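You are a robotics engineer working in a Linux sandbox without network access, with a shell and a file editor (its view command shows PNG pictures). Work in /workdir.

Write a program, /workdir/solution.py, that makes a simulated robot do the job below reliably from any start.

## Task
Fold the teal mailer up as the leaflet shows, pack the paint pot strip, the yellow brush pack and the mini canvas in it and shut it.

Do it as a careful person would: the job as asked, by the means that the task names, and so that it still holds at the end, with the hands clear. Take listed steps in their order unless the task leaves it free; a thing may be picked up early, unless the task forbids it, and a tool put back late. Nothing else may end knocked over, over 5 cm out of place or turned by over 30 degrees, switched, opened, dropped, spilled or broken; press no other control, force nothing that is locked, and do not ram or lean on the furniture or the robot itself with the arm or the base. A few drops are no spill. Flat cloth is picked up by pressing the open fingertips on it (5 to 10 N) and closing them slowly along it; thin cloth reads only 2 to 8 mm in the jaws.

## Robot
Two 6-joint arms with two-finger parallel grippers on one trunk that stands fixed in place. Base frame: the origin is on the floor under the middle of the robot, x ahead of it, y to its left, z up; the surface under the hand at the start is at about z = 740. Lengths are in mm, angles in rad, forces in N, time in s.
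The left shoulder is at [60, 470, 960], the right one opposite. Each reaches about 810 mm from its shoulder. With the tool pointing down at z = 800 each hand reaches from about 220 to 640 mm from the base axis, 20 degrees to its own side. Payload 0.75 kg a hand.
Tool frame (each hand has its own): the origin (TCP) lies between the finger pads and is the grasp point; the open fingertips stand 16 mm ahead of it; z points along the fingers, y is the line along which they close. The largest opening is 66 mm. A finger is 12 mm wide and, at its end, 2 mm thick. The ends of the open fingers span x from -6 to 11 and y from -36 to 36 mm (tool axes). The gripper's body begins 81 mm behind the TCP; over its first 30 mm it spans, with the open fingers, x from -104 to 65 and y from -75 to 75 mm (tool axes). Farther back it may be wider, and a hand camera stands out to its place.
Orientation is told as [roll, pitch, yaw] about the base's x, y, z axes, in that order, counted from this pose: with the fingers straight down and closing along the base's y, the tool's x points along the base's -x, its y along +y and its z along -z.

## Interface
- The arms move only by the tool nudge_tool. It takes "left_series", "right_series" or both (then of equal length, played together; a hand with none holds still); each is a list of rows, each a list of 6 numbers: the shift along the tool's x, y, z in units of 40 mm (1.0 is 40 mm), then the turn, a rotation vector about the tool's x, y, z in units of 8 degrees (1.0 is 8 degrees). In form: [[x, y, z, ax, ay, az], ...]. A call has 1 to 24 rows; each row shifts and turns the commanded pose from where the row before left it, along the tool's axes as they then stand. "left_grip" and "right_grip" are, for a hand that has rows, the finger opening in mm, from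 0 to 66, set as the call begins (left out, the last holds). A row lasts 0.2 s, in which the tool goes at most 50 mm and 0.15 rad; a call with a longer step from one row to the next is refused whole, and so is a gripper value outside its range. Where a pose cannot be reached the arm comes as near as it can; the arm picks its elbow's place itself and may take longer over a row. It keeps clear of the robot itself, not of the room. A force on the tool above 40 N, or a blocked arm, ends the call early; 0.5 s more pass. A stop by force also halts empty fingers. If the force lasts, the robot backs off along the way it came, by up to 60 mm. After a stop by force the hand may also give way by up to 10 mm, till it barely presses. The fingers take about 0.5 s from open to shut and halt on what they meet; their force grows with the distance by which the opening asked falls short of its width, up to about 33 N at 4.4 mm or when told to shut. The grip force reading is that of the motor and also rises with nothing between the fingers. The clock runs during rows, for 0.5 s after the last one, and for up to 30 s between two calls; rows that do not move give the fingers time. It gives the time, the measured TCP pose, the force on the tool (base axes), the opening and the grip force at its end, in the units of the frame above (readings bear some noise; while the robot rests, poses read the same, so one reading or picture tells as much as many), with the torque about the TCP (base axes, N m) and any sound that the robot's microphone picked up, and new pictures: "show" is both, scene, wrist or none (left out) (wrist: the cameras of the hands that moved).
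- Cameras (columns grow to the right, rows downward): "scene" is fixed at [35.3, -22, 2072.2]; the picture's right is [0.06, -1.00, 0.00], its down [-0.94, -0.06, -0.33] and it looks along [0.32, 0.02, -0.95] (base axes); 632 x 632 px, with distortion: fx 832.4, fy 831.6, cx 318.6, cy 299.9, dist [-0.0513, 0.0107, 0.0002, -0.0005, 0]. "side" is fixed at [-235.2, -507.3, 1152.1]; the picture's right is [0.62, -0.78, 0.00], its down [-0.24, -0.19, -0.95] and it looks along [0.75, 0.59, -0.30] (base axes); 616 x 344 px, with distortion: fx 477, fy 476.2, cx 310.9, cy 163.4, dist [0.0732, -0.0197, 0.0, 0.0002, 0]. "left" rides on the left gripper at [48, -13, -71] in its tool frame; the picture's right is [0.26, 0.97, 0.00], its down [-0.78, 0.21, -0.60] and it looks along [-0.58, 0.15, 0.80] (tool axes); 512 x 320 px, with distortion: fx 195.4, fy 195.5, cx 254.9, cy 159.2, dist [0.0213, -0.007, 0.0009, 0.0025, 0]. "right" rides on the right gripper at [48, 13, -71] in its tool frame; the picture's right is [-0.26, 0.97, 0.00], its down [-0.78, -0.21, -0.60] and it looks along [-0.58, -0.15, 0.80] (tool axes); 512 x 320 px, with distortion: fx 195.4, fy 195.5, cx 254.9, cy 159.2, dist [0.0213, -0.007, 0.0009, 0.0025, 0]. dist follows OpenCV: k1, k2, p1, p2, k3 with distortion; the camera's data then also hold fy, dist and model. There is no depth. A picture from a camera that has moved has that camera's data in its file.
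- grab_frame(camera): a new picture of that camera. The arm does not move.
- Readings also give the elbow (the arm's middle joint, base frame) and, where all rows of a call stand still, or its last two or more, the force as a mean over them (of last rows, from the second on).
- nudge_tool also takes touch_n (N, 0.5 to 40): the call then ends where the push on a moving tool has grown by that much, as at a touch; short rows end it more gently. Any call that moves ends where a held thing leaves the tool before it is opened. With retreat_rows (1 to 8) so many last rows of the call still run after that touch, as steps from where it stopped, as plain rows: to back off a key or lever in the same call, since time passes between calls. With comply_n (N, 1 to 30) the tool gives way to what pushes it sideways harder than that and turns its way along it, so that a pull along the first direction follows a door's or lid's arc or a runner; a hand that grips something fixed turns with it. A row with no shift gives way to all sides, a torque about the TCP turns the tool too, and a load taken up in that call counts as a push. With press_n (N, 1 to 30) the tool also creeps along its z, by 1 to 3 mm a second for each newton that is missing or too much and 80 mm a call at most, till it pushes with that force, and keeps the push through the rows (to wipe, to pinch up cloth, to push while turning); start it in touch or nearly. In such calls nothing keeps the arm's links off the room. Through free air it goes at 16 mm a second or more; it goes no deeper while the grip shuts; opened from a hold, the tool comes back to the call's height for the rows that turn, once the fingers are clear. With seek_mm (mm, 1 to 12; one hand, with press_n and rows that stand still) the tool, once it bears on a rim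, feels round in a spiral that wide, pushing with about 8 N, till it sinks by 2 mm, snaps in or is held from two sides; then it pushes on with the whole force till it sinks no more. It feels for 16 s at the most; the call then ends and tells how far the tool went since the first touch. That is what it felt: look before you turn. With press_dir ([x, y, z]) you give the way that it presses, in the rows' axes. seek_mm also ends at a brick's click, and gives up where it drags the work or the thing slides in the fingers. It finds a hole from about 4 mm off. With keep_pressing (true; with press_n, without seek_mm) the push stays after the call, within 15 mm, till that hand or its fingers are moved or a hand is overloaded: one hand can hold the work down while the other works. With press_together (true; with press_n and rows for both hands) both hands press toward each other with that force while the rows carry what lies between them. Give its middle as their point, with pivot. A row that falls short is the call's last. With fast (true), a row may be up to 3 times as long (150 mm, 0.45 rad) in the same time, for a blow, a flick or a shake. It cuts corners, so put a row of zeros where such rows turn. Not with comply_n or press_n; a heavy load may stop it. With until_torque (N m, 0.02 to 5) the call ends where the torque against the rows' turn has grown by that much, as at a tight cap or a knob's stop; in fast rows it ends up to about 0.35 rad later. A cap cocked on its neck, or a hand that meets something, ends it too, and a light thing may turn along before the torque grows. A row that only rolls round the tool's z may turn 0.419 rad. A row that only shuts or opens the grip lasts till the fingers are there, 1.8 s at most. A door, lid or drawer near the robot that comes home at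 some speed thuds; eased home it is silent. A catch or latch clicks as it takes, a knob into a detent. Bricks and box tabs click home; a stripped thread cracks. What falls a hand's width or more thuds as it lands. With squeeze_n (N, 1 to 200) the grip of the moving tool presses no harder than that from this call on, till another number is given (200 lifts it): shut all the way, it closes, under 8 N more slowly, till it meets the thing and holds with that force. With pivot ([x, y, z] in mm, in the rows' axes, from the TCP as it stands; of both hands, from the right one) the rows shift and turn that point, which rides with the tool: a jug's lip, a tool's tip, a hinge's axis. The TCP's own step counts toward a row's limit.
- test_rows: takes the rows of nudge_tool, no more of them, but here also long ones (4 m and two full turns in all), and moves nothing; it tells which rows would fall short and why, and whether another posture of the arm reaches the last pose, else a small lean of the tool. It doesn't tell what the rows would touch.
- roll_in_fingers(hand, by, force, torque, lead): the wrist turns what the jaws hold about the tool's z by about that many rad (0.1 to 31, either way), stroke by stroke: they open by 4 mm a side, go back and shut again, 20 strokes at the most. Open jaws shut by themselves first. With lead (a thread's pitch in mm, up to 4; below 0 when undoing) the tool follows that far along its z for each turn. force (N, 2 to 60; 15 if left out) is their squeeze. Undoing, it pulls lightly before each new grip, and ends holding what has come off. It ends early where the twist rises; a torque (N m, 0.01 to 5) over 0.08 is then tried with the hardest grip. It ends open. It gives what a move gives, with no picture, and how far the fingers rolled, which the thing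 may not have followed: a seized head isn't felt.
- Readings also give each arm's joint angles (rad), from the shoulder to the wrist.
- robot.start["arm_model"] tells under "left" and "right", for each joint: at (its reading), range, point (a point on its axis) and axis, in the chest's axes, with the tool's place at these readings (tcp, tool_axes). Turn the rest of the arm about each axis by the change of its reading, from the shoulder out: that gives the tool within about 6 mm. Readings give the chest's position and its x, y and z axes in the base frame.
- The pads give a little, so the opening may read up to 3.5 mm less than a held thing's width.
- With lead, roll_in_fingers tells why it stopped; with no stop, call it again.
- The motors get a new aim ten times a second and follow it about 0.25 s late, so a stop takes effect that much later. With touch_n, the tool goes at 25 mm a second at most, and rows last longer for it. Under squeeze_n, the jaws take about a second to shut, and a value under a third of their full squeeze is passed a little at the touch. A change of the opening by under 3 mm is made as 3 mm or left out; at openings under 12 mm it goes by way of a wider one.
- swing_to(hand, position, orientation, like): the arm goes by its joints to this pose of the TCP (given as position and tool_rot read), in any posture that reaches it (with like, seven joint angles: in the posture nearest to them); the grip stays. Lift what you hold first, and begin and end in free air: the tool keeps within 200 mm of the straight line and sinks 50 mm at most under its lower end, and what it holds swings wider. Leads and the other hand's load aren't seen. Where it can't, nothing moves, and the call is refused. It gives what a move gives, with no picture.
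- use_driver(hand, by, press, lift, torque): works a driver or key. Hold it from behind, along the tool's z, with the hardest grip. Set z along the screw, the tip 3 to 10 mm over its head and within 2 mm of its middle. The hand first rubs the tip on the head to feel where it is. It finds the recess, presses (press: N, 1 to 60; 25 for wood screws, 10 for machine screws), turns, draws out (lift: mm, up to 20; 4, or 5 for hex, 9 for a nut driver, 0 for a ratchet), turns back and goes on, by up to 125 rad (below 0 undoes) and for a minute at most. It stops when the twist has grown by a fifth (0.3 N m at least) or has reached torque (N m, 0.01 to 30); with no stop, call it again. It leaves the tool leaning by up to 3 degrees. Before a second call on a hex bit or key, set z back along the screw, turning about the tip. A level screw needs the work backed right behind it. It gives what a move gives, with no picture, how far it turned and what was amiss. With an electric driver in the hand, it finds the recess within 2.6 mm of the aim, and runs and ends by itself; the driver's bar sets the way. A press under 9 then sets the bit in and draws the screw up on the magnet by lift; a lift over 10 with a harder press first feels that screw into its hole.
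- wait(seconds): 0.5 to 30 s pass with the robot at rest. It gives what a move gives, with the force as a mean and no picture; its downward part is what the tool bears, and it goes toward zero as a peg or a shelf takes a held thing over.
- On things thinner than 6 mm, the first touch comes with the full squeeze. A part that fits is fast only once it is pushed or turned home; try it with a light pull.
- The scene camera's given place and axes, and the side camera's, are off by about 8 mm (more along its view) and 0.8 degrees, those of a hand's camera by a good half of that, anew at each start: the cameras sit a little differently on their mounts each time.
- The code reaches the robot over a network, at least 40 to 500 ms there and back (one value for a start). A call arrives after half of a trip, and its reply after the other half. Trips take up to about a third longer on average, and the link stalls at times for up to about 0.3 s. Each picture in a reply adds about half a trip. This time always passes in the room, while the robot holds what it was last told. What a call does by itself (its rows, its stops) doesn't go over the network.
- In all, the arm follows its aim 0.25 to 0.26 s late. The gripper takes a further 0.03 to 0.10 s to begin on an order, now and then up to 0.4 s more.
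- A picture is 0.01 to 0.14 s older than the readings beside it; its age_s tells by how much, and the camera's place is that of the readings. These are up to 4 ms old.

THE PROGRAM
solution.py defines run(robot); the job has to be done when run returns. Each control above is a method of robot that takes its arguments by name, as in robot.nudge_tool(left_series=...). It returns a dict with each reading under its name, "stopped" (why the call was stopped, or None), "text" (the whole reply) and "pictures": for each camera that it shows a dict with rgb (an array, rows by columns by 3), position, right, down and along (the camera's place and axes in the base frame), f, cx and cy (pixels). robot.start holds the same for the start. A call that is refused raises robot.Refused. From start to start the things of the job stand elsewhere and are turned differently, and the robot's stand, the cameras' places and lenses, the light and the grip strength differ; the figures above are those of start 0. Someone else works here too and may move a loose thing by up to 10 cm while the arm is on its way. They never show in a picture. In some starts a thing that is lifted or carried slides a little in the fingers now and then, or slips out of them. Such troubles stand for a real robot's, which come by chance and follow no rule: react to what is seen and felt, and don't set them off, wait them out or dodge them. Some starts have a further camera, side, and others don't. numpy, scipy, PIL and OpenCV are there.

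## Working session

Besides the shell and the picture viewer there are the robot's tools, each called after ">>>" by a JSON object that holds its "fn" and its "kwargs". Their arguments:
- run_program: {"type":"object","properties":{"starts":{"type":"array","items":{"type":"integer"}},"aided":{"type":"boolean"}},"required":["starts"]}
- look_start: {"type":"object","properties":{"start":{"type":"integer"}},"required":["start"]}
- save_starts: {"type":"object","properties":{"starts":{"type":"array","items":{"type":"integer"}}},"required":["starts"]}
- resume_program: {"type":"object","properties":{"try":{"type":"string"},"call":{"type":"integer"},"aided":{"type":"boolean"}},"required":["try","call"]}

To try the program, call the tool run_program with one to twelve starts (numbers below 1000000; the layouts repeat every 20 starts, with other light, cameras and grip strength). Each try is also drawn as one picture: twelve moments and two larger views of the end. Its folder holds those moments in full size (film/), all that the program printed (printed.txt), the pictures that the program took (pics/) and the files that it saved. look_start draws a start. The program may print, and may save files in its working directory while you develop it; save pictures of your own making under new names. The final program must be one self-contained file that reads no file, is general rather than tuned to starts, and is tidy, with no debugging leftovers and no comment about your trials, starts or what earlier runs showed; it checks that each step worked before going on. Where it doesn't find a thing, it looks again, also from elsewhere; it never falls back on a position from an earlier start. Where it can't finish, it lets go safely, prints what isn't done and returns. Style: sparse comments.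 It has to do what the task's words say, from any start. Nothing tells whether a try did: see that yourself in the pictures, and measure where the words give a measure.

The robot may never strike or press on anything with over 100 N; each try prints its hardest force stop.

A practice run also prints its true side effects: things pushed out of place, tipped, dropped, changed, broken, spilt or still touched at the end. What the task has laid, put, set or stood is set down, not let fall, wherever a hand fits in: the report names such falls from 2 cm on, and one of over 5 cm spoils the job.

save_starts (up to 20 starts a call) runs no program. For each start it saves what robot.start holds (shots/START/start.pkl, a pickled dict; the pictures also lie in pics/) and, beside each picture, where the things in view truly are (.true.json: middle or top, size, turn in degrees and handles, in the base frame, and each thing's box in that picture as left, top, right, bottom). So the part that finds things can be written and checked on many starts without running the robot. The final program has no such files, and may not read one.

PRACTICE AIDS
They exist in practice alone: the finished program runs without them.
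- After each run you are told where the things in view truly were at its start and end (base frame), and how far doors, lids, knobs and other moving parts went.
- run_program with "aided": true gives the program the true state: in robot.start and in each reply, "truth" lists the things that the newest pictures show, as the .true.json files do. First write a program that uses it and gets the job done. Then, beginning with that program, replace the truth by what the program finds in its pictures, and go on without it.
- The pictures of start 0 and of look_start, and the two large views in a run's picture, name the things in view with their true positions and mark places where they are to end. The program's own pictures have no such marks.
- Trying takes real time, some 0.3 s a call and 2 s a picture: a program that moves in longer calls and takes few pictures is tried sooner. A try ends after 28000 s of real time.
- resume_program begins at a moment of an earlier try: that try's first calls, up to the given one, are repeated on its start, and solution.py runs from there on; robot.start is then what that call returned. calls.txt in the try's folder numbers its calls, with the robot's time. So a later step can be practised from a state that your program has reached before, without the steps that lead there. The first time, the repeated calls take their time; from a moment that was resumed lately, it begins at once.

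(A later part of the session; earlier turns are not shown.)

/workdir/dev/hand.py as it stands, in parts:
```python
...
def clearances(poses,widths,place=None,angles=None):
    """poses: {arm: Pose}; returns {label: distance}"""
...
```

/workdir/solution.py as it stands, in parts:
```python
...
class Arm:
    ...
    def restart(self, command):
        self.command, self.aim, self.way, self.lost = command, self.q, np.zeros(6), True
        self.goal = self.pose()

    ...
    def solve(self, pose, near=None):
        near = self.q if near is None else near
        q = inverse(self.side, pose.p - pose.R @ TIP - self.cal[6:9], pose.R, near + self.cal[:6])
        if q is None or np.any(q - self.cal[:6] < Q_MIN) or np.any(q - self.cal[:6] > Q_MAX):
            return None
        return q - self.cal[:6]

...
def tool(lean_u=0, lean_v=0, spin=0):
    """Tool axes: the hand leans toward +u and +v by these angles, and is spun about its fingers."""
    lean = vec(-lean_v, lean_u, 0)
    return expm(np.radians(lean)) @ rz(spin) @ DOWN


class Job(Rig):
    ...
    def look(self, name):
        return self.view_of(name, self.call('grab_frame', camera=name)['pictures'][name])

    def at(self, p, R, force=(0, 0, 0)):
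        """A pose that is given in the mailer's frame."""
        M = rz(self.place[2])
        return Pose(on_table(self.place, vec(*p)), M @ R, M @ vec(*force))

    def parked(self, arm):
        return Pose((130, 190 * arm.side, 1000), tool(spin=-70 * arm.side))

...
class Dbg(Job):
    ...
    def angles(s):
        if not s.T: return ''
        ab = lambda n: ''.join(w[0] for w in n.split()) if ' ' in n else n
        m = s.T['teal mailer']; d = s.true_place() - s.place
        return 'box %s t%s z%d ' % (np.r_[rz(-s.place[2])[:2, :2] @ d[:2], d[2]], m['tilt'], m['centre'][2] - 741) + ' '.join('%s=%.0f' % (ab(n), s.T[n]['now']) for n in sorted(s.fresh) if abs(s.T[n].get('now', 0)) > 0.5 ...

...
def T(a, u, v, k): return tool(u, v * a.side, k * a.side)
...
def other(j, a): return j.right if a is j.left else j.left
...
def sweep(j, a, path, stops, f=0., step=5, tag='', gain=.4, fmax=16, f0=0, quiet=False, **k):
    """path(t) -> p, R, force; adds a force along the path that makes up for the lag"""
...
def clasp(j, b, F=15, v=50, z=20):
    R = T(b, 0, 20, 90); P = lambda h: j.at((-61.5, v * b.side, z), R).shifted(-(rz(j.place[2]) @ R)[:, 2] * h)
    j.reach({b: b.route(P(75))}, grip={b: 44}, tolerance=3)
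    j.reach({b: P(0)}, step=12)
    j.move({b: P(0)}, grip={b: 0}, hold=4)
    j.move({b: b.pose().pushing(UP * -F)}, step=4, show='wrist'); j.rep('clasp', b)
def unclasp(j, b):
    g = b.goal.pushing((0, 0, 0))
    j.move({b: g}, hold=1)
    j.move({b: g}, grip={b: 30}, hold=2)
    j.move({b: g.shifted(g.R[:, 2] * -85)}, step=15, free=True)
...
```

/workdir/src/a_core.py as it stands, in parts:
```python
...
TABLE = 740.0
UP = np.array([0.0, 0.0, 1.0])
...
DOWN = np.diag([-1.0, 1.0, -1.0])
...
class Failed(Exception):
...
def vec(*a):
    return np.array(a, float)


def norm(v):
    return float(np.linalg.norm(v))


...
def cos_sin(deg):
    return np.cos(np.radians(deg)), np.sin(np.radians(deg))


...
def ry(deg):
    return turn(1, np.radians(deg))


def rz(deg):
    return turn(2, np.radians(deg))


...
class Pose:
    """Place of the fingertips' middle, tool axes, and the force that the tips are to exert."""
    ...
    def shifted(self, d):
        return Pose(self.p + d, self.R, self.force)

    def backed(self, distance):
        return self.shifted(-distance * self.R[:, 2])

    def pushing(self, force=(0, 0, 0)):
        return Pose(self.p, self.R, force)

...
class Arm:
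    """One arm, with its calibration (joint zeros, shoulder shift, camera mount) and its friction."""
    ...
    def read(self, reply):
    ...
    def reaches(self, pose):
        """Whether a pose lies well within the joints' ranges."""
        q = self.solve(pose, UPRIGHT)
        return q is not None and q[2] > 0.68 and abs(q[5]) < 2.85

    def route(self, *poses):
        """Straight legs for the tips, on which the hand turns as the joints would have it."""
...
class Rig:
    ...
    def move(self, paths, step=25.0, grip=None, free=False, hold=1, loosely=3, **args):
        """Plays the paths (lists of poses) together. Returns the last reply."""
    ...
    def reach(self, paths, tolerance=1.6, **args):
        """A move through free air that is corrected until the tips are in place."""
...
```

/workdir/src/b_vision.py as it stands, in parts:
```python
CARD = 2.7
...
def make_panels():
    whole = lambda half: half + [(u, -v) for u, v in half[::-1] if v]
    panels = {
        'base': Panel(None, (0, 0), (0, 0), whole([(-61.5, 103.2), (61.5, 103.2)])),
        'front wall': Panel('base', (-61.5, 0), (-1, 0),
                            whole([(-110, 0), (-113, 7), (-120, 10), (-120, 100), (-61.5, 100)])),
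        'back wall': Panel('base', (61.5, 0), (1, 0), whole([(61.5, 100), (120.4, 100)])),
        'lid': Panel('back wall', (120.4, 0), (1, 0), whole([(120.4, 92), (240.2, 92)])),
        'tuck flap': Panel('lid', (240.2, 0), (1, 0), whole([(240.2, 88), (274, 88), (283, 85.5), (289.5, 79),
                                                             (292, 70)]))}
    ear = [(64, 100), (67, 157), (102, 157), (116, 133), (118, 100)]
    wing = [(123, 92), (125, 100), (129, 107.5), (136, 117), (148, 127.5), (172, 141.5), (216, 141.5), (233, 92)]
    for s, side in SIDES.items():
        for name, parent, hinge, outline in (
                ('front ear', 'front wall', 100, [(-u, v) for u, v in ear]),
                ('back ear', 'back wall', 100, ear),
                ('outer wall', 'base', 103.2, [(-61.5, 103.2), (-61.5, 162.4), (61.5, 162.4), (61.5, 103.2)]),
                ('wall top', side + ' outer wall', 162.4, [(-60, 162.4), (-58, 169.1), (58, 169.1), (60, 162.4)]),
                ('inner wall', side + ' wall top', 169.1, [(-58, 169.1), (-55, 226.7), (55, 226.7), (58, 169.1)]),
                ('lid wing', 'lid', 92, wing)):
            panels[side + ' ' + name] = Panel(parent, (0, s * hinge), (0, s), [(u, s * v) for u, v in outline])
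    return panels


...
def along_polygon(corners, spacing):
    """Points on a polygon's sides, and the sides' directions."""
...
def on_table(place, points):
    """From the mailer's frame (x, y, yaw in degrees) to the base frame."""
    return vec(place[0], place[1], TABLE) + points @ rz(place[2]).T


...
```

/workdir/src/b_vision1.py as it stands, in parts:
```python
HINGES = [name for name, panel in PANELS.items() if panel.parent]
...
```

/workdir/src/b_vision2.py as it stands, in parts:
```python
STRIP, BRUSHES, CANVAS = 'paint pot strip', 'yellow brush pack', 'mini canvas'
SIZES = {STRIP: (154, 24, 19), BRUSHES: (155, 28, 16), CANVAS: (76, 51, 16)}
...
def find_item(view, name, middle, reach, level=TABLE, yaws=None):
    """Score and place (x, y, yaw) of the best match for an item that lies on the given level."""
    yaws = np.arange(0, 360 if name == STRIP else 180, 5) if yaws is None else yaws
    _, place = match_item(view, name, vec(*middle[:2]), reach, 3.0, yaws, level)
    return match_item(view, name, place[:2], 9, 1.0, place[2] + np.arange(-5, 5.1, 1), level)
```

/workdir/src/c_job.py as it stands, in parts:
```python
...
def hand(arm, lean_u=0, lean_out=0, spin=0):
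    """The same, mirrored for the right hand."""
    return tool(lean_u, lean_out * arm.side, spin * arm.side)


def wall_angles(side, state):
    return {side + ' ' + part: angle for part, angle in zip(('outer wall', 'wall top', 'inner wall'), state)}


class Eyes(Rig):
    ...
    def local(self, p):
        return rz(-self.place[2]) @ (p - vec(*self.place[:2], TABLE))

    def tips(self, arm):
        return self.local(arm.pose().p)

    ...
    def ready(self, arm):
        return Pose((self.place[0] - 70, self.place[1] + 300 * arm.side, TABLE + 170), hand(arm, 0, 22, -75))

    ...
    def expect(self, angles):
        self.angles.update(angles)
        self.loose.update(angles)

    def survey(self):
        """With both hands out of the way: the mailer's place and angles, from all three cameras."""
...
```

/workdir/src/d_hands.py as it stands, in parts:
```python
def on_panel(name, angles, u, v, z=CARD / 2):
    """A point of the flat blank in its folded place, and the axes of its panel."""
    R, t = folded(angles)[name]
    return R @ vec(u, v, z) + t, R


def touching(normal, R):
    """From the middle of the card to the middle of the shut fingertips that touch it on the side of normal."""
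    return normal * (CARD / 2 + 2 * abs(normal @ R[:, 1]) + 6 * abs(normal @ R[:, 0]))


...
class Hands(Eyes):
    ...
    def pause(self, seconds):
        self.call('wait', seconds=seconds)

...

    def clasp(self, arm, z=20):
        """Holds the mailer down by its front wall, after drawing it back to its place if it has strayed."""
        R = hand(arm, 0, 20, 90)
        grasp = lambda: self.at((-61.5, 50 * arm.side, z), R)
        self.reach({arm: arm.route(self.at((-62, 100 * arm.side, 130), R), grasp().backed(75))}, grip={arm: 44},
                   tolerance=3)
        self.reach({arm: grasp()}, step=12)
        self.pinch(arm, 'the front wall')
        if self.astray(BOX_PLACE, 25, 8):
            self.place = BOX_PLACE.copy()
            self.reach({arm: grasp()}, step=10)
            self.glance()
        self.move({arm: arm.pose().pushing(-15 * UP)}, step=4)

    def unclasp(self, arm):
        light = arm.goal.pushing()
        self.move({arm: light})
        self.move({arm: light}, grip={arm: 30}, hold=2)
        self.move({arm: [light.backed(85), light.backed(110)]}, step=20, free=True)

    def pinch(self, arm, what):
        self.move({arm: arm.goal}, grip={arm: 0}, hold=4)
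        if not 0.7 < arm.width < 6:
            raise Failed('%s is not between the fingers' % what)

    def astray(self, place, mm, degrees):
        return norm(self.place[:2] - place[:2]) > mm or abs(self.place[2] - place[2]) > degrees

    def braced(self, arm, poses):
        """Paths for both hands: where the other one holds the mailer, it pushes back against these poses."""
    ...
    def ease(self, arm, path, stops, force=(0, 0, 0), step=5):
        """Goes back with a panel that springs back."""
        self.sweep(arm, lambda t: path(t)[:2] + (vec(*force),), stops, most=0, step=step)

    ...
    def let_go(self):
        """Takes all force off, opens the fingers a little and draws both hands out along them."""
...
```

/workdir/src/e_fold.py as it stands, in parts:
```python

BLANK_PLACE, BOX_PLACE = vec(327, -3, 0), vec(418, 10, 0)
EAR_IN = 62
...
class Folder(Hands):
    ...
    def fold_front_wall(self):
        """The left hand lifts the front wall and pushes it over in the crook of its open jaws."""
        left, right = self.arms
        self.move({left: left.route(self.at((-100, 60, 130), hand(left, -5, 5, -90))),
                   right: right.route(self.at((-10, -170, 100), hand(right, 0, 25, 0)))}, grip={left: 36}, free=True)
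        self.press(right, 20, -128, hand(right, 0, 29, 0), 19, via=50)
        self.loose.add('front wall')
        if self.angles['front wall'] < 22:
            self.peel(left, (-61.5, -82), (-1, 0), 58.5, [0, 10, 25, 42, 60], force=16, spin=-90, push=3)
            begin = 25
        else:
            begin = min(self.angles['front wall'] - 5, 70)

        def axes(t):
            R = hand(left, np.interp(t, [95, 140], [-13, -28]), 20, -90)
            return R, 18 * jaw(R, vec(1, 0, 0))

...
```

```bash
cd /workdir && cat > src/f_pack.py <<'E'


BEDS = {STRIP: (24, CARD), BRUSHES: (-12, CARD), CANVAS: (5, CARD + 17)}
SIDE_SPOTS = {STRIP: 450, BRUSHES: 500, CANVAS: 320}


def item_outline(name, place):
    corners = np.array([(1, 1), (1, -1), (-1, -1), (-1, 1)]) * SIZES[name][:2] / 2
    return along_polygon(corners, 5)[0] @ rz(place[2])[:2, :2].T + place[:2]


def in_the_way(name, place):
    x, y = np.abs(item_outline(name, place)).T
    return np.any((y < 340) & (x < 680) | (y < 405) & (x > 330) & (x < 500))


def lean_in_tray(u):
    """The hand leans toward the robot so that its body clears the upright lid."""
    return np.interp(u, [-12, 5, 24], [-7, -16, -26])


def above(grasp):
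    """The pose from which the hand's camera sees the whole of an item."""
    return grasp.backed(88).shifted(30 * grasp.R[:, 0])


class Packer(Folder):
    """Finds the items, puts them out of the way and later into the tray."""

    def __init__(self, robot):
        super().__init__(robot)
        self.items, self.packed = {}, set()

    def in_tray(self, place):
        u, v, _ = self.local(vec(*place[:2], 0))
        return self.angles['back wall'] > 45 and abs(u) < 62 and abs(v) < 104

    def well_packed(self, name, place):
        u, v = np.array([self.local(vec(*p, 0))[:2] for p in item_outline(name, place)]).T
        return np.abs(v).max() < 85 and np.abs(u).max() < 52 and (name == CANVAS or abs(u.mean() - BEDS[name][0]) < 13)

    def travel(self, arm, pose, **args):
        """Once the lid stands, the way leads along a lane at the hand's own side of the tray."""
        def in_lane(pose):
            short = max(0, 300 - arm.side * self.local(pose.p)[1]) * (self.angles['back wall'] > 45)
            return pose.shifted(rz(self.place[2])[:, 1] * arm.side * short)

        return self.reach({arm: arm.route(in_lane(arm.goal), in_lane(pose), pose)}, tolerance=2.5, **args)

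    def grasp_at(self, name, place, axes):
        R = rz(place[2]) @ axes
        level = BEDS[name][1] if self.in_tray(place) else 0
        height = 5 + 6 * abs(R[2, 0]) + abs(R[2, 1]) * SIZES[name][1] / 2
        return Pose((*place[:2], TABLE + level + height), R)

    def plan_grasp(self, arm, name, place):
        """Tool axes in the item's frame: as upright as the reach allows, the hand's body away from the leaflet."""
        if self.in_tray(place):
            spin = (place[2] - self.place[2] + 90 * arm.side + 90) % 180 - 90 - 90 * arm.side
            R = rz(self.place[2]) @ tool(lean_in_tray(self.local(vec(*place[:2], 0))[0]), 0, spin)
            return rz(-place[2]) @ R, 0
        options = []
        for flip, along, across in itertools.product((0, 180), range(-36, 37, 4), range(-18, 19, 3)):
            axes = rz(flip) @ tool(along, across)
            grasp = self.grasp_at(name, place, axes)
            farthest = max((grasp.p + grasp.R @ p)[0] for p in ((-106, 0, -116), (0, 75, -97), (0, -75, -97)))
            options.append((abs(along) + 4 * abs(across) + 0.3 * max(0, farthest - 600) + 3 * grasp.R[1, 0] * -arm.side,
                            len(options), axes, along, grasp))
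        for _, _, axes, along, grasp in sorted(options):
            if arm.reaches(grasp) and arm.reaches(above(grasp)):
                return axes, along
        raise Failed('the %s is out of reach' % name)

    def spot(self, arm, name, place, reach, least=0.3):
        """Looks for an item near a place with the hand's camera."""
        level = TABLE + (BEDS[name][1] if self.in_tray(place) else 0)
        score, seen = find_item(self.look(arm.name), name, place, reach, level)
        if score < least:
            raise Failed('the %s is not where it was' % name)
        seen[2] = place[2] + (seen[2] - place[2] + 90) % 180 - 90
        return seen

    def take(self, name, place):
        """Picks an item up. Returns the arm, and its lean along the item."""
        arm = self.left if (name == STRIP if self.in_tray(place) else place[1] > self.place[1]) else self.right
        width, height = SIZES[name][1:]
        for _ in range(4):
            axes, along = self.plan_grasp(arm, name, place)
            self.travel(arm, above(self.grasp_at(name, place, axes)), grip={arm: 66})
            before, place = place, self.spot(arm, name, place, 132)
            if norm(place - before) > 20:
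                continue
            grasp = self.grasp_at(name, place, axes)
            self.reach({arm: grasp.backed(height + 12)})
            before, place = place, self.spot(arm, name, place, 132, least=0.15)
            if norm(place - before) < 12:
                break
            self.move({arm: above(grasp)}, free=True)
        else:
            raise Failed('the %s does not lie still' % name)
        self.move({arm: arm.goal}, grip={arm: min(66, width + (13 if self.in_tray(place) else 20))})
        self.move({arm: grasp}, step=6)
        if arm.pose().p[2] > grasp.p[2] + 5:
            raise Failed('a finger has landed on the %s' % name)
        self.move({arm: arm.goal}, grip={arm: 0}, squeeze_n=12 if name == CANVAS else 20, hold=6)
        self.check_held(arm, name)
        self.move({arm: grasp.backed(90 if self.in_tray(place) else 34)}, step=12, free=True, loosely=0)
        self.check_held(arm, name)
        return arm, along

    def check_held(self, arm, name):
        if not -9 < arm.width - SIZES[name][1] < 4:
            raise Failed('the %s is not between the fingers' % name)

    def slid(self, arm, name, along):
        """How far a long item has slid along the tool's x, by the hand's camera."""
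        view, now = self.look(arm.name), arm.pose()
        axes = now.R @ tool(along).T
        view.c = axes.T @ (view.c - now.p) + vec(0, 0, TABLE + 5 + 6 * abs(cos_sin(along)[1]))
        view.R = axes.T @ view.R
        score, place = find_item(view, name, (0, 0), 45, yaws=(0, 180))
        return axes[:, 0] * place[0] * (score > 0.2 and abs(place[0]) > 6)

    def set_down(self, arm, name, pose):
        self.move({arm: [pose.backed(8), pose.pushing(-3 * UP)]}, step=7, hold=2, loosely=0)
        self.move({arm: arm.pose()}, grip={arm: min(66, SIZES[name][1] + 11)}, squeeze_n=200, hold=3)
        self.move({arm: pose.backed(75)}, step=12, free=True)
        self.move({arm: above(pose)}, grip={arm: 66}, free=True, hold=2)

    def put_aside(self, name):
        """Moves an item to a free spot beside the room that the folding needs."""
        self.items[name] = self.locate(name)
        arm, along = self.take(name, self.items[name])
        others = np.concatenate([item_outline(other, place) for other, place in self.items.items() if other != name])
        spots = [vec(x, y * arm.side, yaw) for y in (450, 500) for x in range(290, 620, 15) for yaw in (0, 180)]
        for spot in sorted(spots, key=lambda p: abs(p[0] - SIDE_SPOTS[name]) + 3 * abs(p[1])):
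            pose = self.grasp_at(name, spot, tool(along))
            gap = np.linalg.norm(item_outline(name, spot)[:, None] - others, axis=2).min()
            if gap > 32 and not in_the_way(name, spot) and arm.reaches(pose) and arm.reaches(above(pose)):
                break
        else:
            raise Failed('there is no room for the %s' % name)
        self.travel(arm, pose.shifted(30 * UP), step=18, loosely=0)
        self.check_held(arm, name)
        self.set_down(arm, name, pose)
        self.items[name] = self.spot(arm, name, spot, 60)

    def pack(self, name):
        place = self.locate(name)
        if self.in_tray(place) and self.well_packed(name, place):
            return self.packed.add(name)
        arm, along = self.take(name, place)
        u, level = BEDS[name]
        spin = -90 * arm.side
        bed = vec(*on_table(self.place, vec(u, 0, 0))[:2], self.place[2] + spin)
        pose = self.grasp_at(name, bed, rz(-spin) @ tool(lean_in_tray(u), 0, spin) @ DOWN @ tool(along))
        self.travel(arm, pose.backed(95), step=18, loosely=0)
        self.check_held(arm, name)
        if name != CANVAS:
            pose = pose.shifted(-self.slid(arm, name, along))
        self.reach({arm: pose.backed(70)}, loosely=0)
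        self.set_down(arm, name, pose)
        try:
            if self.well_packed(name, self.spot(arm, name, bed, 60, least=0.25)):
                self.packed.add(name)
        finally:
            self.travel(arm, self.ready(arm))
E
cat > src/g_lid.py <<'E'


def on_lid(name, u, v, lid=0, flap=0):
    return on_panel(name, {'back wall': 90, 'lid': lid, name: lid if name == 'lid' else flap}, u, v)


class Closer(Packer):
    """Creases the lid's flaps and shuts it."""

    def crease_tuck_flap(self):
        arm = self.left

        def path(t):
            p, M = on_lid('tuck flap', 262, 58, np.interp(t, [0, 40], [0, -4]), t)
            return p, M @ ry(90) @ hand(arm, 0, 66, 90), -4 * UP * np.clip(t / 30, 0, 1)

        self.move({arm: arm.route(self.at((-20, 220, 260), hand(arm, 0, 50, 60)))}, grip={arm: 44}, free=True)
        self.clasp(self.right, z=30)
        begin = min(self.angles['tuck flap'], 50)
        start = self.at(*path(begin)).pushing()
        self.reach({arm: arm.route(start.backed(85))}, tolerance=3)
        self.reach({arm: start}, step=12)
        self.pinch(arm, 'the tuck flap')
        self.expect({'tuck flap': 64})
        self.sweep(arm, path, [begin, 55, 85, 115], most=0)
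        self.pause(4)
        self.ease(arm, path, [115, 69])
        self.move({arm: arm.goal}, grip={arm: 30}, hold=2)
        self.move({arm: [arm.goal.backed(80), arm.goal.backed(130)]}, step=15, free=True)
        self.unclasp(self.right)

    def crease_wing(self, arm):
        name = arm.name + ' lid wing'

        def path(t):
            R = hand(arm, np.interp(t, [20, 100], [8, -15]), np.interp(t, [40, 100], [50, 58]), -90)
            p, M = on_lid(name, 176, arm.side * np.interp(t, [30, 80], [131, 128]),
                          np.interp(t, [0, 30, 80, 140], [0, 5, 1, -3]), max(t, 0))
            return p + touching(-M[:, 2], R) - vec(min(t, 0), 0, 0), R, np.zeros(3)

        self.clasp(self.other(arm), z=30)
        start = self.at(*path(-20))
        self.reach({arm: arm.route(start.backed(50).shifted(30 * UP)) + [start]}, grip={arm: 0}, tolerance=3)
        self.expect({name: 93})
        self.sweep(arm, path, [-20, 10, 35, 65, 100, 130, 150, 164], 2, most=7, step=6)
        self.pause(4)
        self.ease(arm, path, [164, 72], step=10)
        self.move({arm: arm.goal.backed(70)}, free=True)
        self.unclasp(self.other(arm))

    def pin(self, arm):
        """Holds the tray down by the top of a side wall."""
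        R = hand(arm, 0, 48, 0)
        top = lambda z, force=0: self.at((15, 99.5 * arm.side, z), R, -force * UP)
        self.reach({arm: arm.route(self.at((15, 170 * arm.side, 130), R)) + [top(76)]}, grip={arm: 0})
        self.move({arm: [top(65, 5), top(64, 18)]}, step=4, hold=2)

    def unpin(self, arm):
        light = arm.goal.pushing()
        self.move({arm: [light, light.backed(12)]}, step=5, hold=0)
        self.move({arm: light.backed(90)}, free=True)

    def lower_lid(self):
        """A fingertip on the lid's top edge leads it down, so that its crease takes a set."""
        arm = self.left

        def path(t):
            p, M = on_lid('lid', 240.2, -10, t)
            return (p + vec(np.interp(t, [0, 60], [-1, 5]), 0, 3), hand(arm, 0, np.interp(t, [0, 70], [45, 30]), 0),
                    -M[:, 0] * np.interp(t, [0, 15, 30, 50, 80], [13, 13, 6, 3, 0]))

        self.move({arm: arm.route(self.at((-70, 180, 240), hand(arm, 0, 20, -60)))}, grip={arm: 0}, free=True)
        self.pin(self.right)
        begin = self.angles['lid'] - 1
        p, R, force = path(begin)
        self.reach({arm: arm.route(self.at(p + vec(-10, 50, 45), R)) + [self.at(p + 16 * UP, R)]}, tolerance=2)
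        self.move({arm: [self.at(p + 2 * UP, R, -3 * UP), self.at(p, R, force)]}, step=4)
        self.expect({'lid': 52})
        self.sweep(arm, path, [begin] + [t for t in (12, 26, 45, 65, 84) if t > begin + 4], 3, most=6, step=4)
        self.pause(5)
        self.ease(arm, path, [84, 42], step=8)
        self.move({arm: arm.goal.shifted(30 * UP)}, free=True)
        self.unpin(self.right)

    def shut_lid(self):
        """The open jaws take the lid's edge in their crook: one finger bends the tuck flap in, the other presses down."""
        arm, keys = self.left, range(5)
        R = hand(arm, -38, 0, -90)
        upper = 16.5 * jaw(R, UP)

        def path(t):
            p, M = on_lid('tuck flap', 240.2 + np.interp(t, [1, 4], [32, 25]), -30,
                          np.interp(t, keys, [50, 55, 56, 67, 78]), np.interp(t, keys, [35, 88, 121, 122, 115]))
            return (p - 2 * M[:, 2] + upper,
                    M[:, 2] * np.interp(t, [0.5, 2, 4], [0, 4, 3]) - UP * np.interp(t, [2, 4], [0, 3]))

        self.move({arm: arm.route(self.at((-90, 150, 190), hand(arm, -30, 5, -90)))}, grip={arm: 33}, free=True)
        self.pin(self.right)
        p = path(0)[0]
        self.reach({arm: arm.route(self.at(p + vec(-15, 0, 25), R)) + [self.at(p, R)]}, tolerance=3)
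        extra = np.zeros(3)
        for first, last in ((0, 1), (1, 2), (2, 2), (2, 3), (3, 4)):
            legs = [path(t) for t in np.linspace(first, last, 6)[1:]]
            self.move(self.braced(arm, [self.at(p, R, force + extra) for p, force in legs]), step=10)
            extra = np.clip(extra + (path(last)[0] - self.tips(arm)) * (0.45, 0.2, 0.3), -7, 7)
        self.expect({'lid': 90, 'tuck flap': 88})
        R = hand(arm, -8, 0, -90)
        ahead = jaw(R, vec(1, 0, 0))
        self.move(self.braced(arm, [self.at(path(4)[0] + upper - 16.5 * ahead + vec(-6, 0, 1), R, -3 * UP)]), step=5)
        on_top = lambda z, force=0: self.at(vec(-38, -30, z) - 22 * ahead, R, -force * UP)
        self.move({arm: on_top(80, 3)}, grip={arm: 44}, step=5)
        self.move({arm: on_top(63, 8)}, step=4, hold=2)
        self.move({arm: on_top(62, 18)}, step=5, hold=12)
        self.move({arm: [on_top(66), on_top(100), self.at((-110, 40, 170), R)]}, step=8)
        self.unpin(self.right)
E
cat > src/h_job.py <<'E'


class Job(Closer):
    def __init__(self, robot):
        super().__init__(robot)
        self.done = []

    def steps(self):
        """Each step: what it achieves, how it is done, and how to tell that it has worked."""
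        a = self.angles
        for name in SIZES:
            yield ('making room at the ' + name, partial(self.put_aside, name),
                   lambda name=name: not in_the_way(name, self.items[name]))
        yield 'placing the blank', partial(self.slide, BLANK_PLACE), lambda: not self.astray(BLANK_PLACE, 18, 5)
        yield 'the back wall', self.fold_back_wall, lambda: a['back wall'] > 79
        yield 'placing the blank again', partial(self.slide, BOX_PLACE), lambda: not self.astray(BOX_PLACE, 18, 5)
        yield 'the front wall', self.fold_front_wall, lambda: a['front wall'] > 79
        for arm in (self.right, self.left):
            yield ('the %s ears' % arm.name, partial(self.fold_ears, arm),
                   lambda arm=arm: min(a[arm.name + ' front ear'], a[arm.name + ' back ear']) >= EAR_IN)
        for arm in self.arms:
            yield 'the %s side wall' % arm.name, partial(self.fold_side_wall, arm), partial(self.wall_locked, arm)
        for name in SIZES:
            yield 'packing the ' + name, partial(self.pack, name), lambda name=name: name in self.packed
        yield 'the tuck flap', self.crease_tuck_flap, lambda: a['tuck flap'] > 48
        for arm in self.arms:
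            yield ('the %s wing of the lid' % arm.name, partial(self.crease_wing, arm),
                   lambda arm=arm: a[arm.name + ' lid wing'] > 80)
        yield 'lowering the lid', self.lower_lid, lambda: a['lid'] > 42
        yield 'shutting the lid', self.shut_lid, lambda: a['lid'] > 85

    def wall_locked(self, arm):
        if self.angles[arm.name + ' outer wall'] < 80:
            return False
        held = {**wall_angles(arm.name, WALL_STATES[-1]), arm.name + ' front ear': 90, arm.name + ' back ear': 90}
        if arm is self.right:
            held.update({'front wall': 90, 'back wall': 90})
        self.angles.update(held)
        self.loose -= set(held)
        return True

    def attempt(self, what, action):
        try:
            action()
        except (Failed, self.robot.Refused) as trouble:
            print('Trouble with %s: %s' % (what, trouble))
            self.let_go()
        self.survey()

    def work(self):
        if self.place is None:
            self.calibrate()
            self.items = {name: self.locate(name) for name in SIZES}
        for what, action, worked in self.steps():
            for tries in range(6):
                if what in self.done or worked():
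                    break
                if tries == 5:
                    raise Failed('%s did not work' % what)
                self.attempt(what, action)
            self.done.append(what)


def run(robot):
    job = Job(robot)
    try:
        job.work()
    except (Failed, robot.Refused) as trouble:
        job.let_go()
        print('Gave up: %s. Not done: %s.' % (trouble, ', '.join(s[0] for s in job.steps() if s[0] not in job.done)))
E
sed -i '1s/.*/import itertools\nimport re\nfrom functools import partial/' src/a_core.py
cat > src/dbg.py <<'E'


import pickle, time, base64, zlib, traceback
np.set_printoptions(precision=1, suppress=True, linewidth=220)
REF = {'teal mailer': (0, 0), 'back wall': (91.1, 0), 'front wall': (-90.9, 0), 'lid': (180.4, 0), 'tuck flap': (266, 0)}
for _n, _s in (('left', 1), ('right', -1)):
    REF.update({_n + ' back ear': (89.7, _s * 127.3), _n + ' front ear': (-89.7, _s * 127.3), _n + ' inner wall': (0, _s * 198.35), _n + ' outer wall': (0, _s * 133), _n + ' wall top': (0, _s * 165.8), _n + ' lid wing': (181.7, _s * 113.8)})
ab = lambda n: ''.join(w[0] for w in n.split()) if ' ' in n else n
SHOW = False
STOP_AFTER = None
MAX_TRIES = 3


class Halt(Exception): pass


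class Dbg(Job):
    def __init__(s, robot):
        s.n = 0; s.T = {}; s.fresh = set(); s.log = []; s.lines = []; s.fix = None; s.verbose = True; s.tries = {}
        super().__init__(robot)
        s.note(robot.start)

    def note(s, r):
        for t in r.get('truth', []): s.T[t['name'].replace('teal mailer ', '')] = t
        s.fresh = {t['name'].replace('teal mailer ', '') for t in r.get('truth', [])}

    def call(s, name, **args):
        h = s.heard
        where = [f.name for f in traceback.extract_stack()[:-1] if f.name not in ('call', 'move', 'reach', 'wrapped', '<lambda>', '<listcomp>', 'look')][-2:]
        if SHOW and name == 'nudge_tool' and 'show' not in args and (SHOW is True or set(where) & set(SHOW)): args['show'] = 'wrist'
        try: r = super().call(name, **args)
        except s.robot.Refused as e: s.say('REFUSED', name, e); raise
        s.n += 1; s.note(r); s.reply = r
        if r['stopped']: s.say('STOP', where, r['stopped'][:90])
        if s.heard != h: s.say('SOUND', where[-1], s.heard[len(h):])
        pics = {k: {**p, 'rgb': cv2.imencode('.jpg', p['rgb'], [1, 97, cv2.IMWRITE_JPEG_SAMPLING_FACTOR, cv2.IMWRITE_JPEG_SAMPLING_FACTOR_444])[1]} for k, p in (r.get('pictures') or {}).items()}
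        s.log.append(dict(n=s.n, name=name, where=where, text=r['text'], t=r.get('t'), **{a.name: dict(q=a.q, aim=a.aim, cmd=a.command, way=a.way, felt=a.felt, w=a.width, goal=(a.goal.p, a.goal.R, a.goal.force), cal=a.cal) for a in s.arms}, truth=r.get('truth'), pictures=pics or None, scene_fix=s.scene_fix, place=s.place, angles=dict(s.angles), loose=set(s.loose), fix=s.fix))
        if name == 'nudge_tool' and s.place is not None and s.fix is not None:
            s.rep('/'.join(where), *[a for a in s.arms if a.name + '_series' in args], quiet=True)
        return r

    def say(s, *a, quiet=False):
        line = '%d ' % s.n + ' '.join(str(x) for x in a); s.lines.append(('  ' if quiet else '') + line)
        if s.verbose and not quiet: print(line)

    def true_place(s):
        if s.fix is None:
            names = [n for n in s.fresh if n in REF]
            a = np.array([complex(*REF[n]) for n in names]); b = np.array([complex(*s.T[n]['centre'][:2]) for n in names])
            r = np.sum((b - b.mean()) * np.conj(a - a.mean())); r /= abs(r); o = b.mean() - r * a.mean()
            p = vec(o.real, o.imag, np.degrees(np.angle(r)))
            dy = s.place[2] - p[2]; s.fix = vec(*(s.place[:2] - rz(dy)[:2, :2] @ p[:2]), dy)
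        m = s.T['teal mailer']
        return s.fixed(vec(*m['centre'][:2], (m['yaw'] + 270) % 360 - 180))

    def fixed(s, p): return vec(*(rz(s.fix[2])[:2, :2] @ p[:2] + s.fix[:2]), p[2] + s.fix[2])

    def truth(s):
        if not s.T or not s.fresh: return ''
        m = s.T['teal mailer']; d = s.true_place() - s.place
        return 'box %s t%s z%d ' % (np.round(np.r_[rz(-s.place[2])[:2, :2] @ d[:2], d[2]]).astype(int), m['tilt'], m['centre'][2] - 741) + ' '.join('%s=%.0f' % (ab(n), s.T[n]['now']) for n in sorted(s.fresh) if abs(s.T[n].get('now', 0)) > 1.5 and (n in s.loose or abs(s.T[n]['now'] - s.angles[n]) > 4))

    def rep(s, tag, *arms, quiet=False):
        M = rz(s.place[2]); o = tag + ' '; I = lambda v: str(np.round(v).astype(int))
        for a in arms:
            p = a.pose().p
            o += '%s %s e%s F%s w%.1f | ' % (a.name[0].upper(), I(s.local(p)), I(M.T @ (p - a.goal.p)), I(M.T @ a.felt), a.width)
        s.say(o + s.truth(), quiet=quiet)

    def snap(s, *cams):
        for c in cams: s.call('grab_frame', camera=c)
        s.say('snap', s.truth())

    def calibrate(s):
        super().calibrate()
        if s.T: s.true_place()
        s.say('cal', s.place, s.fix)

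    def item(s, name):
        t = s.T[name]; return s.fixed(vec(*t['centre'][:2], t['yaw']))

    def item_error(s, name, p):
        if name not in s.T: return ''
        t = s.item(name); return 'err %s %d%s' % (np.round(rz(-t[2])[:2, :2] @ (p - t)[:2]), (p[2] - t[2] + 90) % 180 - 90, '' if name in s.fresh else ' (stale)')

    def locate(s, name):
        n = s.n; p = super().locate(name); s.say('locate', ab(name), np.round(p), s.item_error(name, p), s.n - n, quiet=s.n - n < 2); return p

    def spot(s, arm, name, *a, **k):
        p = super().spot(arm, name, *a, **k); s.say('spot', ab(name), np.round(p), s.item_error(name, p), quiet=True); return p

    def attempt(s, what, action):
        s.tries[what] = s.tries.get(what, 0) + 1
        if s.tries[what] > MAX_TRIES: raise Halt('tries')
        s.say('>', what, quiet=True)
        def wrapped():
            try: action()
            except Exception as e: s.say('TROUBLE', str(e)[:80], [(f.name, f.lineno) for f in traceback.extract_tb(e.__traceback__)][1:-1], quiet=isinstance(e, Failed)); raise
        before = {n: s.T[n].get('now', 0) for n in s.T}
        super().attempt(what, wrapped)
        o = ''
        if s.T:
            d = s.true_place() - s.place
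            o = 'err%s ' % np.round(d).astype(int) + ' '.join('%s=%.0f/%.0f' % (ab(n), s.T[n]['now'], s.angles[n]) for n in HINGES if n in s.T and (abs(s.T[n]['now'] - before.get(n, 0)) > 6 or abs(s.T[n]['now'] - s.angles[n]) > 12))
            for n in SIZES:
                if n in what and 'pack' in what[:5]: p = s.item(n); o += ' item %s yaw %d z%d tilt %s' % (np.round(s.local(vec(*p[:2], 0))[:2]), (p[2] - s.place[2]) % 180 - 90, s.T[n]['centre'][2] - 740, s.T[n]['tilt'])
        s.say(what.replace('the ', '').replace('making room at', 'aside')[:18], np.round(s.place).astype(int), o)
        s.checkpoint(str(s.n))
        if STOP_AFTER and STOP_AFTER in what: raise Halt('stop')

    def save(s):
        pickle.dump(s.log, open('log.pkl', 'wb')); open('lines.txt', 'w').write('\n'.join(s.lines) + '\n')

    def checkpoint(s, tag):
        skip = ('robot', 'log', 'lines', 'left', 'right', 'arms', 'reply')
        plain = lambda a: {k: ((v.p, v.R, v.force) if isinstance(v, Pose) else v) for k, v in a.__dict__.items()}
        d = dict(job={k: v for k, v in s.__dict__.items() if k not in skip}, left=plain(s.left), right=plain(s.right))
        open('state_%s.txt' % tag, 'w').write('STATE = %r\n' % base64.b64encode(zlib.compress(pickle.dumps(d))).decode())

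    @classmethod
    def restore(cls, robot, state):
        d = pickle.loads(zlib.decompress(base64.b64decode(state)))
        s = cls.__new__(cls); s.angles = dict.fromkeys(HINGES, 0.); s.loose = set(); s.items = {}; s.packed = set(); s.done = []
        s.__dict__.update(d['job']); s.robot = robot; s.log = []; s.lines = []; s.tries = {}
        for h in ('left', 'right'):
            a = Arm.__new__(Arm); a.lost = False; a.__dict__.update(d[h]); a.goal = Pose(*a.goal); setattr(s, h, a)
        s.arms = s.left, s.right
        return s


STATE = None
def experiment(j): j.work()
def run(robot):
    j = Dbg.restore(robot, STATE) if STATE else Dbg(robot)
    try:
        experiment(j)
        j.say('FINISHED')
    except (Halt, Failed) as e:
        j.say('HALT', e)
    except Exception:
        j.say(traceback.format_exc()[-600:])
    j.save()
E
cat > dev/mk <<'E'
#!/bin/bash
# dev/mk [experiment.py|-] [state file] ['extra code']
cd /workdir; cat src/[a-h]_*.py src/dbg.py > solution.py
[ -n "$1" ] && [ "$1" != - ] && cat dev/$1.py >> solution.py
[ -n "$2" ] && [ "$2" != - ] && cat $2 >> solution.py
[ -n "$3" ] && echo "$3" >> solution.py
python3 -c "import ast;ast.parse(open('/workdir/solution.py').read())"
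E
mv src/b_vision.py src/b_0vision.py; mv src/b_vision1.py src/b_1mailer.py; mv src/b_vision2.py src/b_2items.py
dev/mk; wc solution.py; python3 -m pyflakes solution.py 2>/dev/null | head
```

```text
 1774 11219 87487 solution.py
```

```bash
cd /workdir && cat > dev/dry.py <<'E'
import sys, json
exec(open('/workdir/solution.py').read()); exec(open('/workdir/dev/hand.py').read())
class Rb:
    class Refused(Exception): pass
class Dry(Job):
    """Kinematic dry run: prints the tightest clearances and wrist angles of each move."""
    def __init__(s,start,check):
        rb=Rb(); rb.start=pickle.load(open(f'/workdir/shots/{start}/start.pkl','rb')); super().__init__(rb)
        T={}
        for cam in ('scene','left','right'):
            t=json.load(open(f'/workdir/shots/{start}/pics/000_{cam}.true.json')); T.update({e['name']:e for e in (t if isinstance(t,list) else t.get('things',t))})
        m=T['teal mailer']; s.p0=vec(*m['centre'][:2],(m['yaw']+270)%360-180); s.true={n:vec(*T[n]['centre'][:2],T[n]['yaw']) for n in SIZES}
        s.trace={a:[] for a in s.arms}; s.n=0; s.check=check; s.last=None; s.seen=dict(s.angles)
        for a in s.arms:
            def rt(pose,near,a=a,f=a.row_to):
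                q,row=f(pose,near); s.trace[a].append((pose,q)); return q,row
            a.row_to=rt
    def calibrate(s):
        s.place=s.p0
        for a in s.arms: s.swing(a,s.parked(a))
    def swing(s,a,pose): a.q=a.solve(pose); a.restart(a.q); a.lost=False
    def survey(s):
        s.seen=dict(s.angles); s.move({a:a.route(s.ready(a)) for a in s.arms},step=35,free=True)
    def glance(s): pass
    def locate(s,n): return s.true[n]
    def spot(s,a,n,p,*k,**kk): s.true[n]=p; return p
    def slid(s,*a): return np.zeros(3)
    def check_held(s,*a): pass
    def pinch(s,a,w): a.width=2
    def seat_wall(s,a): super().seat_wall(a); return True
    def attempt(s,what,action):
        try: action(); s.survey()
        except Failed as e: print('  FAIL',what,e,[(f.name,f.lineno) for f in traceback.extract_tb(e.__traceback__)][1:]); raise
    def call(s,name,**k):
        s.n+=1
        if name=='nudge_tool':
            st=[f for f in traceback.extract_stack() if f.name not in('call','move','reach')]; line=st[-1]
            worst={};msg=''
            for a in s.arms: a.width=k.get(a.name+'_grip',a.width)
            N=max(map(len,s.trace.values()))
            for i in sorted(set(range(N-1,-1,-2))) if s.check else []:
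                for n,d in clearances({a:s.trace[a][i][0] if s.trace[a] else a.goal for a in s.arms},{a:a.width for a in s.arms},s.place,s.seen if line.name not in('sweep','bear_down') else None).items():
                    if n[2]=='f' and (d>-2 or n.endswith('table') and d>-4): continue
                    worst[n]=min(d,worst.get(n,1e9))
            for a in s.arms:
                if s.trace[a]:
                    Q=np.degrees([a.q]+[q for p,q in s.trace[a]]); a.q=s.trace[a][-1][1]
                    if np.abs(Q[:,4]).min()<12 or np.abs(np.diff(Q,axis=0)).max()>16 or Q[:,2].min()<32 or np.abs(Q[:,[3,5]]).max()>165: msg+=' %s J5min %.0f jump %.0f elbow %.0f J46 %.0f'%(a.name,np.abs(Q[:,4]).min(),np.abs(np.diff(Q,axis=0)).max(),Q[:,2].min(),np.abs(Q[:,[3,5]]).max())
                s.trace[a]=[]
            bad=sorted((d,n) for n,d in worst.items() if d<8)[:2]
            if (bad or msg) and s.last!=(st[-2].lineno,line.lineno): print(' ',s.n,st[-2].name,st[-2].lineno,line.name,line.lineno,' '.join('%s %.0f'%(n,d) for d,n in bad),msg); s.last=st[-2].lineno,line.lineno
        return {'stopped':None,'text':'','pictures':{}}
for st in eval(sys.argv[1]):
    j=Dry(st,len(sys.argv)>2)
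    try: j.work(); print('done',st,j.n,[d for d in j.done[:0]],{ab(n):np.round(p) for n,p in j.items.items()})
    except Failed as e: print('failed',st,e)
E
python3 dev/dry.py "[16]" c
```

```text
  115 peel 1023 sweep 996   left J5min 78 jump 2 elbow 27 J46 24
  116 fold_front_wall 1160 peel 1027   left J5min 75 jump 3 elbow 27 J46 24
  136 fold_ears 1187 clasp 955 L.f-1/front wall -2 
  137 attempt 32 fold_ears 1200 L.f-1/front wall -2 
  146 attempt 32 fold_ears 1205 L.f-1/front wall -2 
  147 attempt 32 fold_ears 1200 L.f-1/front wall -2 
  156 attempt 32 fold_ears 1205 L.f-1/front wall -2 
  157 fold_ears 1206 unclasp 959 L.f-1/front wall -2 
  165 fold_ears 1187 clasp 955 R.f+1/front wall -2 
  166 attempt 32 fold_ears 1200 R.f+1/front wall -2 
  175 attempt 32 fold_ears 1205 R.f+1/front wall -2 
  176 attempt 32 fold_ears 1200 R.f+1/front wall -2 
  185 attempt 32 fold_ears 1205 R.f+1/front wall -2 
  186 fold_ears 1206 unclasp 959 R.f+1/front wall -2 
  194 fold_side_wall 1209 clasp 955 R.f+1/front wall -2 
  195 fold_side_wall 1212 roll_flap 1227 R.f+1/front wall -2 
  196 fold_side_wall 1212 roll_flap 1229 R.f+1/front wall -2 
  197 fold_side_wall 1212 roll_flap 1230 R.f+1/front wall -2 
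  198 fold_side_wall 1212 roll_flap 1231 R.f+1/front wall -2 
  199 fold_side_wall 1212 roll_flap 1239 R.f+1/front wall -2 
  203 seat_wall 30 seat_wall 1261 R.f+1/front wall -2 L.f+1/left front ear -2 
  207 seat_wall 30 seat_wall 1262 L.f+1/left front ear -9 R.f+1/front wall -2 
  208 seat_wall 30 seat_wall 1264 L.f+1/left front ear -8 L.f-1/left front ear -8 
  209 seat_wall 30 seat_wall 1265 L.f+1/left front ear -7 L.f-1/left front ear -6 
  210 seat_wall 30 seat_wall 1269 L.f+1/left front ear -7 R.f+1/front wall -2 
  211 seat_wall 30 seat_wall 1270 L.f+1/left front ear -7 R.f+1/front wall -2 
  212 seat_wall 30 seat_wall 1272 R.f+1/front wall -2 L.d405/left lid wing 7 
  213 seat_wall 30 seat_wall 1273 R.f+1/front wall -2 L.d405/left lid wing 7 
  214 fold_side_wall 1216 unclasp 959 R.f+1/front wall -2 
  222 fold_side_wall 1209 clasp 955 L.f-1/front wall -2 
  223 fold_side_wall 1212 roll_flap 1227 L.f-1/front wall -2 
  224 fold_side_wall 1212 roll_flap 1229 L.f-1/front wall -2 
  225 fold_side_wall 1212 roll_flap 1230 L.f-1/front wall -2 
  226 fold_side_wall 1212 roll_flap 1231 L.f-1/front wall -2 
  227 fold_side_wall 1212 roll_flap 1239 L.f-1/front wall -2 
  231 seat_wall 30 seat_wall 1261 L.f-1/front wall -2 R.f-1/right front ear -2 
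  235 seat_wall 30 seat_wall 1262 R.f-1/right front ear -9 L.f-1/front wall -2 
  236 seat_wall 30 seat_wall 1264 R.f-1/right front ear -8 R.f+1/right front ear -8 
  237 seat_wall 30 seat_wall 1265 R.f-1/right front ear -7 R.f+1/right front ear -6 
  238 seat_wall 30 seat_wall 1269 R.f-1/right front ear -7 L.f-1/front wall -2 
  239 seat_wall 30 seat_wall 1270 R.f-1/right front ear -7 L.f-1/front wall -2 
  240 seat_wall 30 seat_wall 1272 L.f-1/front wall -2 
  241 seat_wall 30 seat_wall 1273 L.f-1/front wall -2 
  242 fold_side_wall 1216 unclasp 959 L.f-1/front wall -2 
  286 pack 1442 set_down 1405 R.rail/lid 8 
  287 pack 1442 set_down 1406 R.rail/lid 8 
  305 attempt 32 crease_tuck_flap 1475 L.f-1/tuck flap -3 
  313 crease_wing 1488 clasp 947 R.rail/tuck flap 5 
  314 crease_wing 1488 clasp 949 R.rail/tuck flap 5 
  329 crease_wing 1496 unclasp 961 R.rail/tuck flap 5 
  333 crease_wing 1488 clasp 947 L.rail/tuck flap 5 
  334 crease_wing 1488 clasp 949 L.rail/left lid wing -3 L.rail/tuck flap 5 
  335 crease_wing 1488 clasp 955 L.rail/left lid wing -3 
  336 attempt 32 crease_wing 1490 L.rail/left lid wing -3 
  346 attempt 32 crease_wing 1495 L.rail/left lid wing -3 
  347 crease_wing 1496 unclasp 959 L.rail/left lid wing -3 
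  348 crease_wing 1496 unclasp 960 L.rail/left lid wing -3 
  349 crease_wing 1496 unclasp 961 L.rail/left lid wing -3 L.rail/tuck flap 5 
  373 attempt 32 shut_lid 1551 L.f-1/tuck flap -3 
  378 attempt 32 shut_lid 1556 L.f+1/lid -10 L.f+1/tuck flap -10 
  379 attempt 32 shut_lid 1558 L.f+1/lid -10 L.f+1/tuck flap -10 
  380 attempt 32 shut_lid 1559 L.f+1/tuck flap -12 L.f+1/lid -11 
  381 attempt 32 shut_lid 1560 L.f+1/tuck flap -12 L.f+1/lid -10 
  382 attempt 32 shut_lid 1561 L.f+1/tuck flap -11 L.f+1/lid -10 
done 16 386 [] {'pps': array([455., 450.,   0.]), 'ybp': array([ 500., -450.,    0.]), 'mc': array([ 320., -450.,    0.])}
```

```bash
cd /workdir && python3 - <<'E'
import re
def sub(f,a,b):
    s=open(f).read(); assert a in s,(f,a); open(f,'w').write(s.replace(a,b))
sub('src/d_hands.py','def clasp(self, arm, z=20):','def clasp(self, arm, v=50, z=20):')
sub('src/d_hands.py','(-61.5, 50 * arm.side, z)','(-61.5, v * arm.side, z)')
sub('src/d_hands.py','''self.at((-62, 100 * arm.side, 130), R), grasp().backed(75))}, grip={arm: 44},
                   tolerance=3)''','''self.at((-80, 120 * arm.side, 125), R), grasp().backed(92 - z))}, grip={arm: 44},
                   tolerance=3)''')
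sub('src/d_hands.py','''        self.move({arm: [light.backed(85), light.backed(110)]}, step=20, free=True)''','''        clear = self.at((-80, 120 * arm.side, 125), hand(arm, 0, 20, 90))
        self.move({arm: [light.backed(92 - self.local(light.p)[2]), clear]}, step=20, free=True)''')
sub('src/g_lid.py','z=30)','24, 30)')
sub('src/e_fold.py','vec(418, 10, 0)','vec(414, 12, 0)')
sub('src/e_fold.py','(-61.5, -82)','(-61.5, -72)')
sub('src/h_job.py','astray(BOX_PLACE, 18, 5)','astray(BOX_PLACE, 14, 4)')
sub('src/d_hands.py','astray(BOX_PLACE, 25, 8)','astray(BOX_PLACE, 20, 7)')
sub('dev/dry.py',"if n[2]=='f' and (d>-2 or","if n[2]=='f' and (d>-2.5 or line.name in('seat_wall','shut_lid') or")
E
dev/mk; python3 dev/dry.py "[16]" c; python3 dev/dry.py "range(20)" | cut -c1-220
```

```text
  205 seat_wall 30 seat_wall 1262 L.d405/left lid wing 7 
  207 seat_wall 30 seat_wall 1263 L.d405/left lid wing 7 
  208 seat_wall 30 seat_wall 1265 L.d405/left lid wing 5 
  209 seat_wall 30 seat_wall 1266 L.d405/left lid wing 6 
  210 seat_wall 30 seat_wall 1270 L.d405/left lid wing 7 
  211 seat_wall 30 seat_wall 1271 L.d405/left lid wing 7 
  212 seat_wall 30 seat_wall 1273 L.d405/left lid wing 7 
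  213 seat_wall 30 seat_wall 1274 L.d405/left lid wing 7 
  236 seat_wall 30 seat_wall 1265 R.d405/right lid wing 8 
  237 seat_wall 30 seat_wall 1266 R.d405/right lid wing 8 
  286 pack 1443 set_down 1406 R.rail/lid 8 
  287 pack 1443 set_down 1407 R.rail/lid 8 
  305 attempt 32 crease_tuck_flap 1476 L.f-1/tuck flap -3 
  313 crease_wing 1489 clasp 947 R.rail/tuck flap 1 
  314 crease_wing 1489 clasp 949 R.rail/tuck flap 7 
  329 crease_wing 1497 unclasp 962 R.rail/tuck flap 1 
  333 crease_wing 1489 clasp 947 L.rail/tuck flap 1 
  334 crease_wing 1489 clasp 949 L.rail/left lid wing -3 L.rail/tuck flap 7 
  335 crease_wing 1489 clasp 955 L.rail/left lid wing 0 
  336 attempt 32 crease_wing 1491 L.rail/left lid wing 0 
  346 attempt 32 crease_wing 1496 L.rail/left lid wing 0 
  347 crease_wing 1497 unclasp 959 L.rail/left lid wing 0 
  348 crease_wing 1497 unclasp 960 L.rail/left lid wing 0 
  349 crease_wing 1497 unclasp 962 L.rail/left lid wing -3 L.rail/tuck flap 1 
done 16 386 [] {'pps': array([455., 450.,   0.]), 'ybp': array([ 500., -450.,    0.]), 'mc': array([ 320., -450.,    0.])}
done 0 386 [] {'pps': array([455., 450.,   0.]), 'ybp': array([ 500., -450.,    0.]), 'mc': array([ 320., -450.,    0.])}
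done 1 386 [] {'pps': array([455., 450.,   0.]), 'ybp': array([ 500., -450.,    0.]), 'mc': array([ 320., -450.,    0.])}
done 2 375 [] {'pps': array([494., 516., -46.]), 'ybp': array([ 500., -450.,    0.]), 'mc': array([ 320., -450.,    0.])}
done 3 387 [] {'pps': array([455., 450.,   0.]), 'ybp': array([ 500., -450.,    0.]), 'mc': array([ 320., -450.,    0.])}
done 4 388 [] {'pps': array([455., 450.,   0.]), 'ybp': array([ 500., -450.,    0.]), 'mc': array([ 320., -450.,    0.])}
done 5 388 [] {'pps': array([455., 450.,   0.]), 'ybp': array([ 500., -450.,    0.]), 'mc': array([ 320., -450.,    0.])}
done 6 387 [] {'pps': array([455., 450.,   0.]), 'ybp': array([ 500., -450.,    0.]), 'mc': array([ 320., -450.,    0.])}
done 7 388 [] {'pps': array([455., 450.,   0.]), 'ybp': array([ 500., -450.,    0.]), 'mc': array([ 320., -450.,    0.])}
done 8 373 [] {'pps': array([534., 475., 169.]), 'ybp': array([ 500., -450.,    0.]), 'mc': array([ 320., -450.,    0.])}
done 9 387 [] {'pps': array([455., 450.,   0.]), 'ybp': array([ 500., -450.,    0.]), 'mc': array([ 320., -450.,    0.])}
done 10 388 [] {'pps': array([455., 450.,   0.]), 'ybp': array([ 500., -450.,    0.]), 'mc': array([ 320., -450.,    0.])}
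done 11 387 [] {'pps': array([455., 450.,   0.]), 'ybp': array([ 500., -450.,    0.]), 'mc': array([ 320., -450.,    0.])}
done 12 375 [] {'pps': array([455., 450.,   0.]), 'ybp': array([ 560., -450.,    0.]), 'mc': array([ 417., -490.,  -69.])}
done 13 387 [] {'pps': array([455., 450.,   0.]), 'ybp': array([ 500., -450.,    0.]), 'mc': array([ 320., -450.,    0.])}
done 14 377 [] {'pps': array([659., 412., -35.]), 'ybp': array([ 500., -450.,    0.]), 'mc': array([ 320., -450.,    0.])}
done 15 386 [] {'pps': array([455., 450.,   0.]), 'ybp': array([ 500., -450.,    0.]), 'mc': array([ 320., -450.,    0.])}
done 16 386 [] {'pps': array([455., 450.,   0.]), 'ybp': array([ 500., -450.,    0.]), 'mc': array([ 320., -450.,    0.])}
done 17 387 [] {'pps': array([455., 450.,   0.]), 'ybp': array([ 500., -450.,    0.]), 'mc': array([ 320., -450.,    0.])}
done 18 385 [] {'pps': array([455., 450.,   0.]), 'ybp': array([ 500., -450.,    0.]), 'mc': array([ 320., -450.,    0.])}
done 19 387 [] {'pps': array([455., 450.,   0.]), 'ybp': array([ 500., -450.,    0.]), 'mc': array([ 320., -450.,    0.])}
```

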